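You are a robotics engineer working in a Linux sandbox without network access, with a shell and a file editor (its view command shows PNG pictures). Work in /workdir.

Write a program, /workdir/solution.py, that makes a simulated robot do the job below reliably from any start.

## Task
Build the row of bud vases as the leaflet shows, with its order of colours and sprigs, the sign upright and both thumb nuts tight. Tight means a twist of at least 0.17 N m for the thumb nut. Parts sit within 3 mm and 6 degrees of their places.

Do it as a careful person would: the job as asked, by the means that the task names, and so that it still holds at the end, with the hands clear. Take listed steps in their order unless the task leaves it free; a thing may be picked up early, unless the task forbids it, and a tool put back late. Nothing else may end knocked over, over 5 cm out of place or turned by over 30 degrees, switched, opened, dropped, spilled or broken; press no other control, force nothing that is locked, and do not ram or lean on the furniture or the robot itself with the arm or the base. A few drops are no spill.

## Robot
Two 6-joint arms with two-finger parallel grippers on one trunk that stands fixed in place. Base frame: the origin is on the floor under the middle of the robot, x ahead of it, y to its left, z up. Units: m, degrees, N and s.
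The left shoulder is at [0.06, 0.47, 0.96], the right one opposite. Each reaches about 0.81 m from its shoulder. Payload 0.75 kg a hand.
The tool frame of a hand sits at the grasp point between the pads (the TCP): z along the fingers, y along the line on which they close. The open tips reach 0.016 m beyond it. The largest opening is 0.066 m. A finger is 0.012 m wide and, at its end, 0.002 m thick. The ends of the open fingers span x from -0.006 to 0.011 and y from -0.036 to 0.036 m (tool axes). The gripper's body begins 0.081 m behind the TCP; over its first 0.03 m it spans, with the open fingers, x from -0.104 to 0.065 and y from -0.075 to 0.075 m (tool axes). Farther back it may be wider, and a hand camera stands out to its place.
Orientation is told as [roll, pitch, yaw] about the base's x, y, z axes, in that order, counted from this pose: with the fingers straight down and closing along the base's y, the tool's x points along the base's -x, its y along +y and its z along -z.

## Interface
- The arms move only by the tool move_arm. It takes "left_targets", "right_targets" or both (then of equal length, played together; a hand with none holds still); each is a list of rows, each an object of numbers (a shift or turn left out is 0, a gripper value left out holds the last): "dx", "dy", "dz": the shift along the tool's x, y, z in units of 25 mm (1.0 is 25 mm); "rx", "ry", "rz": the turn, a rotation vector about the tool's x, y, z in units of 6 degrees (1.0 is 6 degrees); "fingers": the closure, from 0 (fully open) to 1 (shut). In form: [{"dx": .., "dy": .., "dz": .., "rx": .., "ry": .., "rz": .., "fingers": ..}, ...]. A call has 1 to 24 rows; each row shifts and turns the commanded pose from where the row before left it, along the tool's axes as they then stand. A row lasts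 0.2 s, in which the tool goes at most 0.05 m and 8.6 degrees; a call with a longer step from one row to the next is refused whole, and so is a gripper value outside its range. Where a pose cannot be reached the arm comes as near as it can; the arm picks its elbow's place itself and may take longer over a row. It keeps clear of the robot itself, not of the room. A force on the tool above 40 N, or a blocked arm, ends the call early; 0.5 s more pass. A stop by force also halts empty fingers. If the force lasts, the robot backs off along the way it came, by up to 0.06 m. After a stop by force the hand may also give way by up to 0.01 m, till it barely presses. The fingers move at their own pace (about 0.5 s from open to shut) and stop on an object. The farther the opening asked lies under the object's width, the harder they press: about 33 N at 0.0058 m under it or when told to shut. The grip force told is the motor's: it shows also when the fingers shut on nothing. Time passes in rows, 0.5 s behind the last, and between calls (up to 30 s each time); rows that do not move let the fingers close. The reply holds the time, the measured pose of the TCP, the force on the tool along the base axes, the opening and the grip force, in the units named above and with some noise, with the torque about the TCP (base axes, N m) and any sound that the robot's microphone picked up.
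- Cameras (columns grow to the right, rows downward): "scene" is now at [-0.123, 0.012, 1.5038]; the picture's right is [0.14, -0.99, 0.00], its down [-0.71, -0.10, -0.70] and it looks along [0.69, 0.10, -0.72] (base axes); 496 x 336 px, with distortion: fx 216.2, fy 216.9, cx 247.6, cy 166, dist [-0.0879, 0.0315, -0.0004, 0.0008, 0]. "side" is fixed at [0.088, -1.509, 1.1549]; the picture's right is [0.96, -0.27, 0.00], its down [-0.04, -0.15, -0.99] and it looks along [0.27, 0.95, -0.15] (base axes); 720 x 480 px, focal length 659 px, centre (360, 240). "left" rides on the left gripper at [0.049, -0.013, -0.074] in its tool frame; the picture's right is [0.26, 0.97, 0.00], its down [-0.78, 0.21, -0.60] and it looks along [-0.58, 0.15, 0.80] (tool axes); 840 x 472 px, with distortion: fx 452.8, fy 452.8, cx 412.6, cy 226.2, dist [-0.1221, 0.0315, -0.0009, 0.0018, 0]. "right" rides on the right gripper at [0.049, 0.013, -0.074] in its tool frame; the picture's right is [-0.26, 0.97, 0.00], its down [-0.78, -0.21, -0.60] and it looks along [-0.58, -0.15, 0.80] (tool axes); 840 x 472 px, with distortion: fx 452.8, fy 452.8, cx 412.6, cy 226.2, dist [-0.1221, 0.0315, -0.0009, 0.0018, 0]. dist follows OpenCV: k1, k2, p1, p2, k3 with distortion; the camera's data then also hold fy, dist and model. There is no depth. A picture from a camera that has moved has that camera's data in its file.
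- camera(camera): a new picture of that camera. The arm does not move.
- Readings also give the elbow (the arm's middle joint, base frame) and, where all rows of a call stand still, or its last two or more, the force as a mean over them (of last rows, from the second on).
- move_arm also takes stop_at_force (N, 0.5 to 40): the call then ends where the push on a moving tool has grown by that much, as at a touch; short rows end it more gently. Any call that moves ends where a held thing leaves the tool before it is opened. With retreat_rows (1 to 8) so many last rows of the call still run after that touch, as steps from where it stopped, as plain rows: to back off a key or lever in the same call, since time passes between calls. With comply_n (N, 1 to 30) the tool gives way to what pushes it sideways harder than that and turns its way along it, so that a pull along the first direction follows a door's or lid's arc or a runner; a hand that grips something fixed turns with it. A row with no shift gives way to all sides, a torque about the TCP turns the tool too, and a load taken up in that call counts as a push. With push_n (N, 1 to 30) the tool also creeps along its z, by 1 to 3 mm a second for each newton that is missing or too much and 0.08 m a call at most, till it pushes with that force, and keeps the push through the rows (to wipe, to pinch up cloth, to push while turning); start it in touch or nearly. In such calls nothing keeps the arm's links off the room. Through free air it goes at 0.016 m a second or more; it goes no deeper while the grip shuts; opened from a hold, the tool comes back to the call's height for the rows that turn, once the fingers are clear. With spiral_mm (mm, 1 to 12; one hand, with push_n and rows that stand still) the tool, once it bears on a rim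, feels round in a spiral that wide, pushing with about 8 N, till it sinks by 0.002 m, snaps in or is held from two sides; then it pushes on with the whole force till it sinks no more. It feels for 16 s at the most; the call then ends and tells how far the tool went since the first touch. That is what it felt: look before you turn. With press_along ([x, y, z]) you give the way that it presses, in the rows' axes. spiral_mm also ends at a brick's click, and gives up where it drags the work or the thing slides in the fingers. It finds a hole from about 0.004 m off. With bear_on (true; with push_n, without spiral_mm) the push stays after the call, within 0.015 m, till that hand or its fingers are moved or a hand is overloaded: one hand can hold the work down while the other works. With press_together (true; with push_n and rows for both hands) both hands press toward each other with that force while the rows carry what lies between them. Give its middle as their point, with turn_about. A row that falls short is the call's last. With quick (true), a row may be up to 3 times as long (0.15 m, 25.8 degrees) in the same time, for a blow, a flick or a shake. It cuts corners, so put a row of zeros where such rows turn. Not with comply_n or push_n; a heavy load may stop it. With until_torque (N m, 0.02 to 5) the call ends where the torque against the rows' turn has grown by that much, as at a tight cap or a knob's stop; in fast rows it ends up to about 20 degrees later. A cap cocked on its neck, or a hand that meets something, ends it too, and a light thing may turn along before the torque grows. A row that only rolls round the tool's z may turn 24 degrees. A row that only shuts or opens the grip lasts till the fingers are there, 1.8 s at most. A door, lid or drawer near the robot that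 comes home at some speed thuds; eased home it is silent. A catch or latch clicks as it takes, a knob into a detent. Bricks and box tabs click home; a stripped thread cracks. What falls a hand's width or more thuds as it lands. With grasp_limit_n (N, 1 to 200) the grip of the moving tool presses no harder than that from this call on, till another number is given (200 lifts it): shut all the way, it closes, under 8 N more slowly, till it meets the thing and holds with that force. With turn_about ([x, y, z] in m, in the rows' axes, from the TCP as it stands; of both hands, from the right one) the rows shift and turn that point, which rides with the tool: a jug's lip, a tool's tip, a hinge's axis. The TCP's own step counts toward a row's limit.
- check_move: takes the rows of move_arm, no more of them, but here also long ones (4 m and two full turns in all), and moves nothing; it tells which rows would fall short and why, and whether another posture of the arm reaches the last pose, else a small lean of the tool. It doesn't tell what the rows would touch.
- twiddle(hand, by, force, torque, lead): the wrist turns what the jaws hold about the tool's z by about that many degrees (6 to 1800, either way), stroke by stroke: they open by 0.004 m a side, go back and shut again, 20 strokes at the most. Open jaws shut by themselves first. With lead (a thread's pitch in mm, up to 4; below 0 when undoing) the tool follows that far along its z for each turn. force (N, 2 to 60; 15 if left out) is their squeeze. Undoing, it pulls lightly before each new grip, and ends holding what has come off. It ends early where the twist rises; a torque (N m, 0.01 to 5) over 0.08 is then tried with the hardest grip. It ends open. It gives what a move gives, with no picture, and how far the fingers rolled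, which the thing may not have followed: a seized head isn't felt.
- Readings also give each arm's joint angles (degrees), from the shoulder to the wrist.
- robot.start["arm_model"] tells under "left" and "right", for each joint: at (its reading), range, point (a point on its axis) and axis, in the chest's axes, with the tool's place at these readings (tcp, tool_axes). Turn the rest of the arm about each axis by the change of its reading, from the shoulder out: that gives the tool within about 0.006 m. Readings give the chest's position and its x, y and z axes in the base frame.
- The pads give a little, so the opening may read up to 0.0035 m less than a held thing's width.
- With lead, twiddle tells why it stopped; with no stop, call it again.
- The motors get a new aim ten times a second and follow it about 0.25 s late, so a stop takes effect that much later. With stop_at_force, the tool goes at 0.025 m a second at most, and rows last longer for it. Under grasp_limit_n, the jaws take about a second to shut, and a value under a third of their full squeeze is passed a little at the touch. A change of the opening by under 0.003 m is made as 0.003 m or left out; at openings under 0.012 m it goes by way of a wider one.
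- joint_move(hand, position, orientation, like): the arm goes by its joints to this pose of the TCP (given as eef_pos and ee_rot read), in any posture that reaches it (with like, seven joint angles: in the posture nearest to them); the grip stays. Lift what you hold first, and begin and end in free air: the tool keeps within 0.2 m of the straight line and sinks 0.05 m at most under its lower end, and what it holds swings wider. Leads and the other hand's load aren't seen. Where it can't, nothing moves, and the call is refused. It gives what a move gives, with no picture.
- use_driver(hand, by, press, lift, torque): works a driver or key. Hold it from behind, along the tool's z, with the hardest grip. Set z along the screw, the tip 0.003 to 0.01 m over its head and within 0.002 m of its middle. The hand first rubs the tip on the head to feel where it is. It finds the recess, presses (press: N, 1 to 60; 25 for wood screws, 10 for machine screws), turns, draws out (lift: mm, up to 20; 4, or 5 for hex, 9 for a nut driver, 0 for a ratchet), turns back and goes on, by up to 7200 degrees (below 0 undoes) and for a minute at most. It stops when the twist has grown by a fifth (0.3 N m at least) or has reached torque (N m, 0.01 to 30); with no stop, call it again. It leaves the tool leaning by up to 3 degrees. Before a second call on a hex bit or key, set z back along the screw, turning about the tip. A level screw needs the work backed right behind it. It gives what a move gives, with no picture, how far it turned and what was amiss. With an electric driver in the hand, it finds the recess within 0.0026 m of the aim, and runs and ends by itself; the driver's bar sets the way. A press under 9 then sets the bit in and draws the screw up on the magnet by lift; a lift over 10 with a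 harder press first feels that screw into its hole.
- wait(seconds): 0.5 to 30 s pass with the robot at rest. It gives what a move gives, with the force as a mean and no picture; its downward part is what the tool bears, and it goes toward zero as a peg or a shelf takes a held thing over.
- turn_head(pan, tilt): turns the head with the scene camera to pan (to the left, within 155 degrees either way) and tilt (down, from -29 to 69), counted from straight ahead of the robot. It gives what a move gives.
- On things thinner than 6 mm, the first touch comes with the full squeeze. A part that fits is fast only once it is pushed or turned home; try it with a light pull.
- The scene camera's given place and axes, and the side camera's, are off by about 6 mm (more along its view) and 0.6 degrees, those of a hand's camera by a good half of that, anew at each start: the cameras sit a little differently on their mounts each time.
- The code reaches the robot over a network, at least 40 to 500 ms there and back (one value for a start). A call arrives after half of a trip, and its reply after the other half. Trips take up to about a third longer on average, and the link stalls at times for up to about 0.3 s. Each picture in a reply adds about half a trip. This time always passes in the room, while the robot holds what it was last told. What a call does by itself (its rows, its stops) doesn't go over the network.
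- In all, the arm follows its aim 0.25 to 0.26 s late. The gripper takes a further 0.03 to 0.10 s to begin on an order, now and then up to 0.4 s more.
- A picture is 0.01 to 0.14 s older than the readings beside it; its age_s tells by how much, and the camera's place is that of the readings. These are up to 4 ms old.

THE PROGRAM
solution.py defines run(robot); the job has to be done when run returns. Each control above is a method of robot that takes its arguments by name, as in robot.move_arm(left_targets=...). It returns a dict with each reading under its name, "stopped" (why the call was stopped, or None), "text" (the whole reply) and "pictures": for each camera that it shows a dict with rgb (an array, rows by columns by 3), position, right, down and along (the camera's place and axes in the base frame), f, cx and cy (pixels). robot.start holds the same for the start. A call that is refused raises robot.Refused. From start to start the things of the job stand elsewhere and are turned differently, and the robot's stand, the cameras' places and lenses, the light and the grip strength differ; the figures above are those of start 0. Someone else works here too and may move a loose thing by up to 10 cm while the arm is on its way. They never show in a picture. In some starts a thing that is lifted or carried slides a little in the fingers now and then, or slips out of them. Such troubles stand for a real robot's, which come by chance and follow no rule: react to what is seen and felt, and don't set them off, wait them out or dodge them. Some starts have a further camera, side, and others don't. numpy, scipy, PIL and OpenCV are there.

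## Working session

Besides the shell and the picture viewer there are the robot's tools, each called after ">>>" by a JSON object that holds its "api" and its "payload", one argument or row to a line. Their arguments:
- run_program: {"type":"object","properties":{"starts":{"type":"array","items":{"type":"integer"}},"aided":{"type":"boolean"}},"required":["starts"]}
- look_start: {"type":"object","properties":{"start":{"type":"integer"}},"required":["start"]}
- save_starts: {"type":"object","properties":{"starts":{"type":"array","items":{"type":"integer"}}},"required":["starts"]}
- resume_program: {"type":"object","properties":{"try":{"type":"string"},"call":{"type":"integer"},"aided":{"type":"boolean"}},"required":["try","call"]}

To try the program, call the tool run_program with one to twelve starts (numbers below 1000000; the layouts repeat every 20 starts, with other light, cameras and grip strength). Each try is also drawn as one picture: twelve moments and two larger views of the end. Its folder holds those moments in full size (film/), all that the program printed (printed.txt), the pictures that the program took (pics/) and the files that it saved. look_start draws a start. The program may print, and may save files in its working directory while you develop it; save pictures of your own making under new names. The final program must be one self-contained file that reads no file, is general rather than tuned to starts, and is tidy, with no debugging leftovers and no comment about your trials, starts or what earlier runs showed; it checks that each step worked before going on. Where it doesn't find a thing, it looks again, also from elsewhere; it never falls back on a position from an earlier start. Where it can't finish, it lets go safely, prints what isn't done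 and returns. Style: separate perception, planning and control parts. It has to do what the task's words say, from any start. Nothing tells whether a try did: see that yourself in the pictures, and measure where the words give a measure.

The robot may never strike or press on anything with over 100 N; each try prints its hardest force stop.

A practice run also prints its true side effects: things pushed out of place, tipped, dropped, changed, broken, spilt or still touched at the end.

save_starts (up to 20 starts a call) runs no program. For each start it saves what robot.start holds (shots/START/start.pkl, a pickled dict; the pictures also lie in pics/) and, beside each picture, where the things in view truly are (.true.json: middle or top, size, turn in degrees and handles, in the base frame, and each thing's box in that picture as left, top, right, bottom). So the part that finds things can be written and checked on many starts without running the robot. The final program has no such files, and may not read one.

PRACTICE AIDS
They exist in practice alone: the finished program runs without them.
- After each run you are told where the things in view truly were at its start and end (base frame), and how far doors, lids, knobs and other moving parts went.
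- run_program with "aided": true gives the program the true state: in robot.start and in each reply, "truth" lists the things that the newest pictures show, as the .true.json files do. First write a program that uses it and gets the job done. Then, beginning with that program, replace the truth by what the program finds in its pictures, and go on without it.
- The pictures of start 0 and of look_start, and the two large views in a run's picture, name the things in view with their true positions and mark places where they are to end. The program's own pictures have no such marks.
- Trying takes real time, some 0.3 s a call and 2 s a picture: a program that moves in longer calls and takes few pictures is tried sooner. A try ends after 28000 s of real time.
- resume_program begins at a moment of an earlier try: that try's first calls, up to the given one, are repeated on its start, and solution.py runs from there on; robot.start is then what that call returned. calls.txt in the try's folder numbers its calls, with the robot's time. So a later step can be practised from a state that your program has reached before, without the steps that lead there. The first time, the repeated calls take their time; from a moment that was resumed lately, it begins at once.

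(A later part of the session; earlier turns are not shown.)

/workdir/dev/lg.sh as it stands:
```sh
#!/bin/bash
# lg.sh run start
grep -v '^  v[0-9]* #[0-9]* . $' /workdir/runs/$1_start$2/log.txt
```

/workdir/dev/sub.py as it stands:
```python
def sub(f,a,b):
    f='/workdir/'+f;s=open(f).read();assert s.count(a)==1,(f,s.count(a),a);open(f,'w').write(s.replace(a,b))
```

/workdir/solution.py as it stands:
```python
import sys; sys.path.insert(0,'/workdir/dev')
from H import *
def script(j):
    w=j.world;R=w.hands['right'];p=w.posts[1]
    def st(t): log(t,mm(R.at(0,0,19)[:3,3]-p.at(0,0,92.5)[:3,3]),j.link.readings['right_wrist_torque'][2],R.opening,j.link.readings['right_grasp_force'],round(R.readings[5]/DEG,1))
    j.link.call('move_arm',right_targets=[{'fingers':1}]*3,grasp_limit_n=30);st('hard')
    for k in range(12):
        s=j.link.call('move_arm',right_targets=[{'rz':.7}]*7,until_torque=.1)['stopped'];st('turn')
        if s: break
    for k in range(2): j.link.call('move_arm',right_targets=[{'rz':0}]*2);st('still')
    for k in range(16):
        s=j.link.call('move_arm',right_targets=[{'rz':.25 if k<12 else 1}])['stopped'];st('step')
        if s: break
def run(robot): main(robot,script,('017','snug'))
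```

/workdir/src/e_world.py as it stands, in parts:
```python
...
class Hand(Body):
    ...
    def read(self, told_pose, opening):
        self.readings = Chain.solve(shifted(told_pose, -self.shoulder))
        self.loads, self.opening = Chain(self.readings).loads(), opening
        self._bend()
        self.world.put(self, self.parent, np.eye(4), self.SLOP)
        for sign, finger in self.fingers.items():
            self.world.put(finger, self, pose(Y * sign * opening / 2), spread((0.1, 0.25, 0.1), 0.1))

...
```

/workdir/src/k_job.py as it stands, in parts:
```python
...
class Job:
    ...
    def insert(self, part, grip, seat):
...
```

View /workdir/dev/m.png

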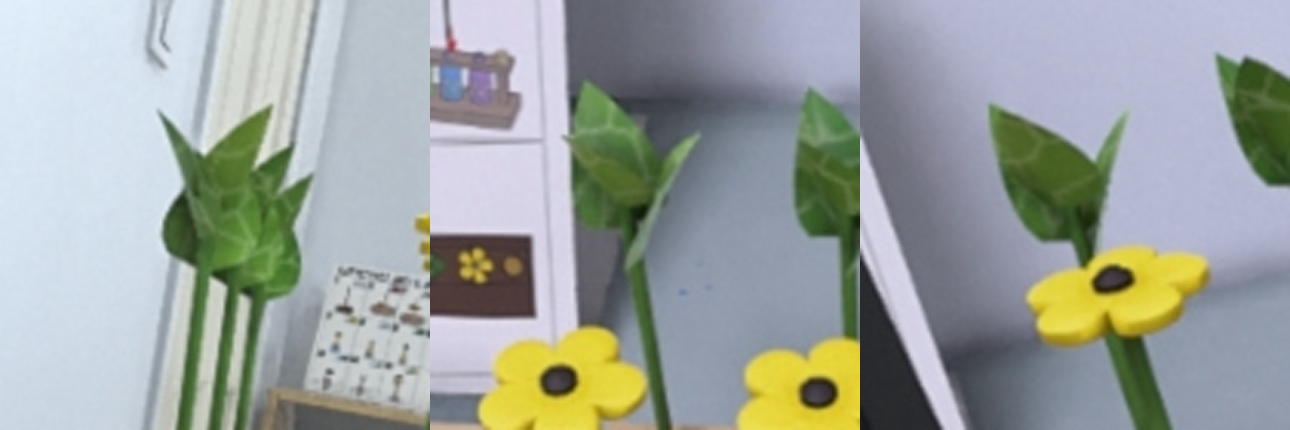

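```bash
cd /workdir; ls runs/015_start3 | head -30 | tr '\n' ' '; for r in 014 015 017; do echo == $r; cat runs/${r}_start3/solution.py 2>/dev/null; done; dev/lg.sh 015 3 | head -30 | cut -c1-200;  dev/lg.sh 017 3 | cut -c1-160 | tail -42; dev/lg.sh 018 3 | cut -c1-200 | head -22
```

```text
calls.txt ck_on.pkl ck_tw0.pkl ck_tw1.pkl ck_tw2.pkl film film.png log.txt moves.pkl pics printed.txt solution.py text.txt v089.jpg v090.jpg v091.jpg v092.jpg v093.jpg v094.jpg v095.jpg w089.gz w090.gz w091.gz w092.gz w093.gz w094.gz w095.gz == 014
import sys; sys.path.insert(0,'/workdir/dev')
from H import *
def seat(c,x,y,z,d,f,lean=0): return Seat(c,pose(np.array([x,y,z])*MM,rotation(-Y*lean*DEG)),d*MM,f)
def script(j):
    w=j.world;L=w.hands['left'];a=j.arms[L];R=w.hands['right'];b=j.arms[R]
    s=seat(w.base,ROW_X,0,88.5,20.5,5)
    j.insert(w.rail,j.grip,s);j.release(w.rail,s)
    j.use(R)
    for t,d,sw,tl in ((w.base.at(-31,0,35),.16,15,30),(w.base.at(-31,0,35),.16,35,30),(w.base.at(12,-177,100),.12,0,60),(w.nuts[0].at(0,0,8),.12,0,45)):
        b.travel(j.planner.viewpoint_near(R,t[:3,3],d,sw,tl),opening=.06)
        w.unsettle(w.sign,spread(1,(1,3,1)));j.eyes.look(R)
        log('sign',d6(difference(w.sign.local,pose((-.031,0,.015)))),'rail',d6(difference(w.rail.local,s.local)))
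    checkpoint('railed')
    n=w.nuts[0];s=seat(w.posts[1],0,0,99,1,2)
    j.grip=g=j.planner.grip(n,s.pose,[R],.03);j.pick(n,g,.03)
    b.travel(shifted(s.pose@g.turn,Z*.02)@inverse(n.local));j.check_hold(R);checkpoint('nut')
def run(robot): main(robot,script,('010','over'))
== 015
import sys; sys.path.insert(0,'/workdir/dev')
from H import *
def script(j):
    w=j.world;L=w.hands['left'];a=j.arms[L];R=w.hands['right'];b=j.arms[R];g=j.grip
    n=w.nuts[0];p=w.posts[1]
    w.put(n,R,inverse(g.tool),spread(1,1));j.check_hold(R)
    above=lambda h:pose(p.at(0,0,h)[:3,3],(p.pose@g.turn)[:3,:3])@inverse(n.local)
    def st(t): log(t,d6(difference(n.pose,p.at(0,0,92.5)@g.turn)),j.link.readings['right_force'],j.link.readings['right_wrist_torque'],R.opening,R.readings[5]/DEG)
    b.slide(above(108));b.settle(above(102.5),.7*MM,[n.local[:3,3]]);st('hover');j.check_hold(R)
    b.slide(above(98),push=-Z);st('down');j.check_hold(R)
    b.slide(above(97),push=-Z*3);st('down');j.check_hold(R);checkpoint('on')
    for k in range(3):
        r=j.link.call('twiddle',hand='right',by=1440,lead=1,force=15,torque=.25);log(r['text'].split('clock')[0],r['text'].split('head pan')[-1]);st('twiddled')
        if k==0: w.put(n,p,pose(Z*.096),spread((.5,.5,3),1))
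        w.unsettle(n,spread((.3,.3,3),0))
        j.eyes.look(R);log(d6(difference(n.local,pose(Z*.0925))));checkpoint(f'tw{k}')
def run(robot): main(robot,script,('014','nut'))
== 017
import sys; sys.path.insert(0,'/workdir/dev')
from H import *
def script(j):
    w=j.world;L=w.hands['left'];a=j.arms[L];R=w.hands['right'];b=j.arms[R];g=j.grip
    n=w.nuts[0];p=w.posts[1]
    def st(t): log(t,mm(R.at(0,0,19)[:3,3]-p.at(0,0,92.5)[:3,3]),j.link.readings['right_force'],j.link.readings['right_wrist_torque'],R.opening,round(R.readings[5]/DEG,1))
    def look():
        w.unsettle(n,spread((.1,.1,1),0));w.unsettle(p,spread((.3,.3,0),.3));w.unsettle(w.rail,spread((1,1,0),(0,0,.3)));w.unsettle(w.base,spread((.5,.5,0),(0,0,.1)))
        j.eyes.look(R);log('nut',d6(difference(n.local,pose(Z*.0925))))
    st('start');b.roll(165*DEG-R.readings[5],12*DEG);st('rolled')
    w.put(n,p,pose(Z*.098),spread((.3,.3,1),.5))
    for k in range(10):
        b.set_fingers(.032);b.roll(-165*DEG-R.readings[5],23.5*DEG);look()
        b.settle(pose(n.at(0,0,19)[:3,3],hand_axes(yaw_of(R.pose)+np.pi,0))@pose(-X*.5*MM),.8*MM);st('set')
        b.set_fingers(0,12);st('shut')
        s=b.roll(165*DEG-R.readings[5],20*DEG,until_torque=.12);st('rolled')
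        if s: break
    checkpoint('snug');look()
    j.link.call('move_arm',right_targets=[{'rz':0}]*3);st('still')
    for k in range(4): b.roll(2*DEG,3*DEG);st('soft')
    j.link.call('move_arm',right_targets=[{'fingers':1}]*3,grasp_limit_n=200);st('hard')
    for k in range(14): b.roll((1 if k<8 else 4)*DEG,3*DEG);st('hard')
    look()
def run(robot): main(robot,script,('015','on'))
   hold 0.0219 (-0.9 -0.5 -0.9)(0.1 0.2 0.0)
hover (1.9 0.7 12.7)(0.1 -0.4 0.1) [2.0, 2.7, -0.3] [0.13, -0.03, -0.12] 0.0219 6.91149776289137
   hold 0.0219 (-0.8 -0.5 -1.1)(0.2 -0.0 0.0)
down (0.1 0.4 6.0)(0.1 -0.3 -0.1) [4.7, 4.2, 6.6] [-0.11, 0.07, -0.09] 0.0219 6.962432473325763
   hold 0.0219 (-0.8 -0.4 -1.2)(0.3 -0.0 -0.0)
down (0.3 0.3 6.1)(-0.0 -0.4 0.0) [-6.9, -3.9, 5.6] [0.02, -0.08, -0.07] 0.0219 6.839180860202688
   hold 0.0219 (-0.8 -0.4 -1.3)(0.4 -0.0 -0.0)
== on call 438 t 924.4
#439 twiddle None {'fingers rolled': 207.0, 'strokes': 5}
 , tilt: [0.0, 48.0]
fingers rolled: 207.0
strokes: 5
twiddled (6.4 -1.9 -0.5)(-1.9 1.7 -170.0) [4.6, 2.7, 0.8] [-0.13, 0.02, 0.02] 0.066 175.37902566652238
  v93 #440 r rail:222,27,41 post:19,73,9
(-0.1 -0.4 6.3)(0.1 0.1 -0.0)
== tw0 call 440 t 994.0
#441 twiddle None {'fingers rolled': 3.0, 'strokes': 3}
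 , tilt: [0.0, 48.0]
fingers rolled: 3.0
strokes: 3
twiddled (-0.1 -0.4 6.3)(0.1 0.1 -0.0) [-4.6, -3.4, -0.2] [-0.02, -0.16, 0.09] 0.066 175.08438896532846
  v94 #442 r tray:103,86,24 post:23,68,8
(0.1 -0.4 5.3)(0.0 0.2 0.0)
== tw1 call 442 t 1066.0
#443 twiddle the grip shut on nothing {'fingers rolled': 0.0, 'strokes': 0}
 , tilt: [0.0, 48.0]
fingers rolled: 0.0
strokes: 0
stopped: the grip shut on nothing
twiddled (0.1 -0.4 5.3)(0.0 0.2 0.0) [-1.8, -0.7, 0.5] [0.11, -0.05, -0.05] 0.0006 175.3012204461973
  v97 #478 r base:70,64,12
nut (-0.2 -0.3 3.0)(0.0 0.1 0.0)
set (-0.1 -0.6 3.5) [-7.0, -4.5, 1.0] [0.06, -0.01, -0.15] 0.0321 -165.7
shut (-0.3 -0.9 3.5) [-3.4, -2.1, -0.1] [0.12, 0.03, 0.03] 0.0237 -165.6
rolled (-0.3 0.5 3.3) [-0.1, 0.6, 0.5] [-0.13, -0.05, 0.15] 0.0237 163.3
  v98 #486 r base:93,62,12
nut (-0.3 -0.3 2.2)(0.0 0.1 0.0)
set (-1.3 -1.2 2.1) [-3.3, -2.7, -1.9] [-0.01, -0.07, 0.08] 0.0315 -165.4
shut (-0.1 -0.2 2.1) [9.9, 7.7, 0.2] [-0.1, 0.03, 0.03] 0.0231 -165.4
rolled (-1.8 0.5 2.8) [1.3, 0.2, 0.6] [0.09, 0.15, 0.14] 0.0231 163.7
  v99 #496 r base:78,64,11
nut (-0.3 -0.3 1.1)(0.0 0.2 0.0)
set (-1.2 -0.4 1.2) [2.5, 0.2, 3.3] [-0.03, 0.1, 0.05] 0.0321 -164.5
shut (-1.4 -0.4 0.7) [6.6, 3.9, 0.5] [0.04, 0.08, 0.11] 0.0228 -164.4
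#499 move_arm stopped in row 17 (right hand): the held thing left the tool; the commanded pose is now the measured one {'stopped in row 17 (right hand)': 'the h
rolled (-1.3 6.5 5.1) [-1.6, -1.4, -0.5] [-0.1, 0.03, -0.03] 0.0 157.8
== snug call 499 t 1073.9
  v100 #500 r rail:141,30,40 purpl:72,36,50
nut (-0.3 -0.3 1.2)(0.0 0.2 0.0)
still (-0.5 7.1 5.4) [-1.1, -0.3, -1.0] [-0.08, 0.0, 0.0] 0.0 157.8
soft (0.0 7.5 5.4) [1.1, 1.0, -0.4] [-0.05, 0.05, 0.16] 0.0 159.4
soft (0.3 7.6 5.6) [0.7, 1.4, 0.4] [-0.1, 0.06, 0.16] 0.0 160.9
soft (0.6 7.6 5.7) [-2.5, -1.4, -0.5] [0.12, -0.03, 0.08] 0.0 163.4
soft (1.3 8.1 5.7) [9.5, 7.4, 3.0] [-0.01, 0.09, 0.12] 0.0 165.1
hard (1.4 8.0 5.6) [9.6, 6.9, 1.8] [-0.07, 0.05, 0.16] 0.0 165.1
hard (0.2 7.4 6.5) [-7.5, -5.8, -2.1] [0.1, -0.1, 0.11] 0.0 166.2
hard (0.7 7.8 6.6) [2.6, 1.8, 0.8] [-0.07, 0.09, 0.1] 0.0 167.3
hard (0.7 7.7 6.5) [-0.9, -0.2, -0.2] [0.15, -0.04, 0.08] 0.0 168.4
hard (1.2 8.3 6.0) [10.3, 6.9, 1.2] [-0.08, 0.05, 0.1] 0.0 169.2
hard (0.2 8.0 6.2) [-3.7, -2.0, -1.1] [0.05, -0.14, 0.13] 0.0 170.4
hard (0.8 8.3 6.2) [6.1, 4.2, 0.9] [-0.07, 0.04, 0.09] 0.0 171.0
hard (0.0 7.9 6.2) [-1.1, -1.4, -0.6] [-0.05, -0.02, 0.14] 0.0 172.2
hard (0.8 8.0 6.1) [2.4, 2.1, 1.4] [0.06, 0.02, 0.03] 0.0 173.5
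hard (0.2 7.9 6.2) [-4.2, -2.9, -1.3] [0.04, -0.17, 0.13] 0.0 175.3
hard (-0.1 7.8 6.5) [-6.5, -3.9, -1.7] [0.06, -0.18, 0.09] 0.0 175.3
hard (0.7 8.0 6.6) [0.5, 1.8, -0.8] [-0.12, 0.04, 0.07] 0.0 175.3
hard (0.9 7.8 6.7) [-1.4, -0.6, -0.9] [0.05, -0.16, 0.11] 0.0 175.3
hard (1.3 7.4 6.6) [-2.7, 0.6, -0.9] [0.03, -0.18, 0.03] 0.0 175.2
hard (2.6 6.7 6.9) [-1.2, 1.7, -0.3] [0.09, -0.18, 0.1] 0.0 175.3
  v101 #521 r tray:77,34,30 post:15,40,50 nut:18,12,50 blue:36,6,50 purpl:59,22,85 rail:224,33,36
nut (-0.4 -0.3 1.3)(-0.0 0.2 0.0)
end call 521 t 1100.7
hard (-2.4 0.1 0.8) 0.03 0.0222 27.0 -164.4
turn (-2.6 0.7 1.0) 0.16 0.0222 26.4 -135.4
#502 move_arm stopped in row 6 (right hand): the torque grew by the amount asked; the commanded pose is now the measured one {'stopped in row 6 (right hand)': 'the torque grew by the amount asked; the
turn (-3.0 1.4 1.2) -0.26 0.0222 26.8 -114.9
still (-3.0 1.4 1.1) -0.17 0.0222 26.9 -115.0
still (-3.0 1.4 1.1) -0.16 0.0222 26.6 -115.0
step (-3.0 1.5 1.1) 0.16 0.0222 27.0 -114.5
step (-3.0 1.5 1.0) 0.49 0.0222 27.1 -113.3
step (-3.2 1.6 1.0) 0.49 0.0222 26.9 -112.0
step (-3.2 1.7 1.0) 0.49 0.0222 26.6 -110.2
step (-3.3 1.6 1.0) 0.51 0.0222 27.4 -109.2
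step (-3.4 1.7 1.1) 0.6 0.0219 26.6 -108.1
step (-3.4 1.8 1.0) 0.64 0.0219 26.2 -106.6
step (-3.5 1.7 1.0) 0.64 0.0219 26.8 -104.7
step (-3.3 1.6 1.0) 0.59 0.0219 26.2 -103.3
step (-3.3 1.8 0.9) 0.66 0.0219 26.3 -101.8
step (-3.3 1.7 0.9) 0.68 0.0219 26.4 -100.3
step (-3.4 1.5 0.9) 0.71 0.0219 26.1 -98.7
step (-2.6 0.7 0.6) 0.5 0.0222 27.8 -92.6
step (-2.0 -0.3 0.7) 0.51 0.0228 28.8 -86.8
step (-1.3 -1.6 0.4) 0.41 0.0231 29.5 -80.4
step (-0.6 -2.6 0.8) 0.28 0.0225 27.6 -74.4
```

```bash
cd /workdir; cat > /tmp/e1.py <<'E'
import sys; sys.path.insert(0,'/workdir/dev')
from sub import sub
print(open('/workdir/dev/sub.py').read())
E
python3 /tmp/e1.py; cat runs/008_start3/solution.py; dev/lg.sh 008 3 | cut -c1-170 | head -90
```

```text
def sub(f,a,b):
    f='/workdir/'+f;s=open(f).read();assert s.count(a)==1,(f,s.count(a),a);open(f,'w').write(s.replace(a,b))

import sys; sys.path.insert(0,'/workdir/dev')
from H import *
def seat(c,x,y,z,d,f): return Seat(c,pose(np.array([x,y,z])*MM),d*MM,f)
def script(j):
    w=j.world
    j.move(w.posts[1],seat(w.base,ROW_X,-177,6,18,10))
    j.move(w.posts[0],seat(w.tray,-205,-20,-6,4,1))
    j.move(w.posts[0],seat(w.base,ROW_X,177,6,18,10));checkpoint('posts')
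    for v,y in zip(w.vases,SEAT_YS): j.move(v,seat(w.base,ROW_X,y,15,9,4))
    checkpoint('vases')
    j.move(w.sign,seat(w.base,SLOT_X,0,16,8,5),.02);checkpoint('sign')
def run(robot): main(robot,lambda j:(j.survey(),checkpoint('survey'),script(j)))
== survey call 34 t 100.5
post right tilt 15 (0.3 0.0 76.4)
   hold 0.0168 (2.3 -0.0 -0.1)(-0.1 1.1 0.1)
   hold 0.0168 (1.7 -0.1 0.3)(-0.1 0.8 -0.2)
   hold 0.0168 (1.6 0.0 0.5)(-0.3 0.8 -0.4)
   at (-0.0 0.0 15.2)(0.1 -0.2 -0.0) [1.1, 1.2, 3.2]
   at (-0.0 0.0 15.2)(0.1 -0.2 -0.0) [1.1, 1.2, 3.2]
   at (-0.0 0.0 15.2)(0.1 -0.2 -0.0) [1.1, 1.2, 3.2]
   at (-0.5 -0.1 8.3)(-0.0 -0.0 0.0) [-1.5, -1.5, 2.4]
   at (-0.5 -0.1 8.3)(-0.0 -0.0 0.0) [-1.5, -1.5, 2.4]
   at (0.0 0.1 2.1)(0.1 -0.0 0.0) [-1.2, -1.2, 2.8]
   at (0.0 0.1 2.1)(0.1 -0.0 0.0) [-1.2, -1.2, 2.8]
   at (0.1 0.2 -0.7)(-0.0 -0.0 0.1) [-2.3, -2.1, 6.3]
   at (0.1 0.2 -0.7)(-0.0 -0.0 0.1) [-2.3, -2.1, 6.3]
   at (0.1 0.2 -0.7)(-0.0 -0.0 0.1) [-2.3, -2.1, 6.3]
   at (0.2 0.1 -0.8)(0.1 -0.0 -0.4) [4.9, 4.6, 13.3]
   released (0.1 -0.1 0.1)(-0.0 0.1 -0.3) Evidence(samples=126, edges=np.float64(0.8071989565305585), colour=0.5837436515971288)
post right tilt 15 (0.3 0.0 76.4)
   hold 0.0171 (1.2 -0.2 0.1)(-0.2 0.9 -0.5)
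   hold 0.0168 (0.7 -0.2 0.5)(-0.3 0.8 -0.7)
   hold 0.0168 (0.5 -0.3 0.7)(-0.3 0.8 -0.6)
   at (0.7 -0.6 -0.4)(-0.3 0.0 -0.0) [-7.6, -8.8, 2.1]
   at (0.7 -0.6 -0.4)(-0.3 0.0 -0.0) [-7.6, -8.8, 2.1]
   at (0.7 -0.6 -0.4)(-0.3 0.0 -0.0) [-7.6, -8.8, 2.1]
   at (0.7 -0.6 -0.4)(-0.3 0.0 -0.0) [-7.6, -8.8, 2.1]
   at (0.7 0.1 -0.2)(-0.1 0.0 -0.0) [3.1, 6.1, -4.4]
   released (-0.0 -0.5 -0.6)(0.2 0.1 0.1) Evidence(samples=124, edges=np.float64(0.8114639969138645), colour=0.664044243359555)
post left tilt 15 (-0.3 0.0 76.4)
   hold 0.0168 (-1.9 -0.7 0.5)(0.5 -0.4 -0.5)
   hold 0.0168 (-1.9 -0.8 0.6)(0.7 -0.2 -0.2)
   hold 0.0168 (-1.8 -1.0 0.7)(0.9 -0.2 0.1)
   at (1.1 -1.1 16.4)(-0.3 -0.5 -0.1) [1.3, -2.7, 4.7]
   at (-0.7 -0.2 17.5)(0.1 0.1 0.0) [8.8, -7.6, -3.2]
   at (-0.0 -1.0 16.4)(-0.3 -0.3 0.1) [1.4, -0.7, 4.1]
   at (-0.9 -1.1 15.3)(-0.2 -0.1 0.2) [5.5, -2.7, -5.2]
   at (-0.9 -1.1 15.3)(-0.2 -0.1 0.2) [5.5, -2.7, -5.2]
   at (-1.5 -0.9 8.8)(-0.1 -0.3 0.0) [-5.1, 3.3, 2.8]
   at (-1.5 -0.9 8.8)(-0.1 -0.3 0.0) [-5.1, 3.3, 2.8]
   at (-1.3 -1.0 2.8)(-0.2 0.1 0.2) [-5.5, 3.6, 2.4]
   at (-1.3 -1.0 2.8)(-0.2 0.1 0.2) [-5.5, 3.6, 2.4]
   at (-0.6 -1.0 -0.0)(-0.2 0.1 0.1) [-5.3, 2.3, 2.6]
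   at (-0.6 -1.0 -0.0)(-0.2 0.1 0.1) [-5.3, 2.3, 2.6]
   at (-0.6 -1.0 -0.0)(-0.2 0.1 0.1) [-5.3, 2.3, 2.6]
   at (-0.4 -0.9 -0.1)(-0.2 0.0 0.2) [-1.2, 0.9, 12.7]
   released (-1.9 -1.1 0.8)(-0.9 1.1 1.2) Evidence(samples=133, edges=np.float64(0.769668919071668), colour=0.4796124712669986)
== posts call 128 t 280.1
red vase left tilt 25 (-1.5 0.4 92.3)
   hold 0.0171 (-2.1 -1.0 0.3)(0.4 -0.7 -0.6)
   hold 0.0171 (-2.2 -1.1 0.2)(0.5 -0.9 -0.7)
   hold 0.0171 (-2.2 -1.1 0.1)(0.5 -0.9 -0.8)
   at (0.2 -0.7 7.8)(-0.0 -0.1 0.0) [0.2, -0.2, 3.6]
   at (-1.6 1.0 4.6)(0.3 0.4 0.1) [9.3, -7.6, -3.4]
   at (-1.6 1.0 4.6)(0.3 0.4 0.1) [9.3, -7.6, -3.4]
   at (0.9 -0.3 1.0)(0.0 0.1 0.1) [-2.3, 1.3, 4.0]
   at (0.9 -0.3 1.0)(0.0 0.1 0.1) [-2.3, 1.3, 4.0]
   at (1.3 -0.6 1.0)(0.1 0.0 0.1) [-1.7, 1.6, 5.7]
   at (0.7 -0.8 0.9)(-0.1 0.0 -0.1) [0.1, 0.5, 7.6]
   at (0.7 -0.8 0.9)(-0.1 0.0 -0.1) [0.1, 0.5, 7.6]
   at (-0.0 0.1 0.8)(0.1 0.2 0.1) [4.2, -3.7, -0.7]
   released (0.5 0.4 0.1)(-0.1 0.1 -0.0) Evidence(samples=84, edges=np.float64(0.809323265053751), colour=0.8780378307997294)
orange vase left tilt 15 (0.3 -0.2 92.4)
  v36 #154 l base:93,75,28
   hold 0.0174 (0.3 -0.0 0.1)(0.3 0.0 -0.7)
  v39 #164 l base:57,80,29
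   hold 0.0174 (0.3 -0.1 0.0)(0.3 0.0 -0.7)
   hold 0.0174 (0.2 -0.2 0.0)(0.4 -0.0 -0.8)
   at (-0.0 -0.8 7.7)(-0.1 -0.1 -0.1) [0.3, 0.0, 3.7]
   at (-1.9 0.9 2.0)(0.4 0.3 -0.2) [0.1, -1.2, 0.4]
   at (-1.9 0.9 2.0)(0.4 0.3 -0.2) [0.1, -1.2, 0.4]
   at (0.2 -0.5 1.0)(0.1 -0.1 -0.1) [-1.0, 0.0, 5.7]
   at (1.1 -0.8 0.7)(-0.0 -0.0 -0.0) [1.3, -1.1, 7.2]
   at (1.1 -0.8 0.7)(-0.0 -0.0 -0.0) [1.3, -1.1, 7.2]
   at (0.1 0.4 0.7)(0.1 0.1 0.1) [1.8, -1.9, -1.4]
   released (0.4 0.7 0.2)(-0.1 0.2 0.0) Evidence(samples=101, edges=np.float64(0.8218552390038492), colour=0.8332021826989262)
white vase left tilt 25 (-1.5 0.4 92.3)
   hold 0.0165 (0.3 -0.3 -0.7)(0.1 -0.0 -0.1)
   hold 0.0165 (0.1 -0.2 -0.7)(-0.0 -0.1 -0.0)
   hold 0.0165 (0.2 -0.2 -0.7)(0.0 -0.2 -0.0)
   at (-1.5 0.5 5.1)(0.2 0.3 -0.0) [-1.8, 2.1, 2.0]
   at (-1.5 0.5 5.1)(0.2 0.3 -0.0) [-1.8, 2.1, 2.0]
   at (-1.5 0.5 5.1)(0.2 0.3 -0.0) [-1.8, 2.1, 2.0]
   at (-0.7 0.2 1.3)(0.1 0.2 0.0) [-1.3, 1.7, 5.1]
   at (-0.7 0.2 1.3)(0.1 0.2 0.0) [-1.3, 1.7, 5.1]
   at (-0.6 -0.0 1.3)(0.1 0.1 0.0) [-3.4, 5.3, 4.6]
   at (-0.3 -0.3 1.2)(-0.1 0.2 0.2) [-6.3, 5.4, 6.4]
   at (-0.2 -0.1 1.2)(0.1 0.1 0.0) [-6.4, 2.9, 6.3]
   at (0.6 -2.0 1.4)(-0.2 0.2 0.1) [2.7, -2.0, 9.2]
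   at (0.5 -1.8 1.5)(-0.3 0.1 0.1) [8.4, -10.3, -2.0]
   at (-0.1 -0.2 1.0)(-0.1 0.2 0.0) [1.1, -2.7, 9.8]
   at (-0.2 -0.3 1.1)(0.1 0.1 0.2) [-3.7, 4.6, 6.1]
```

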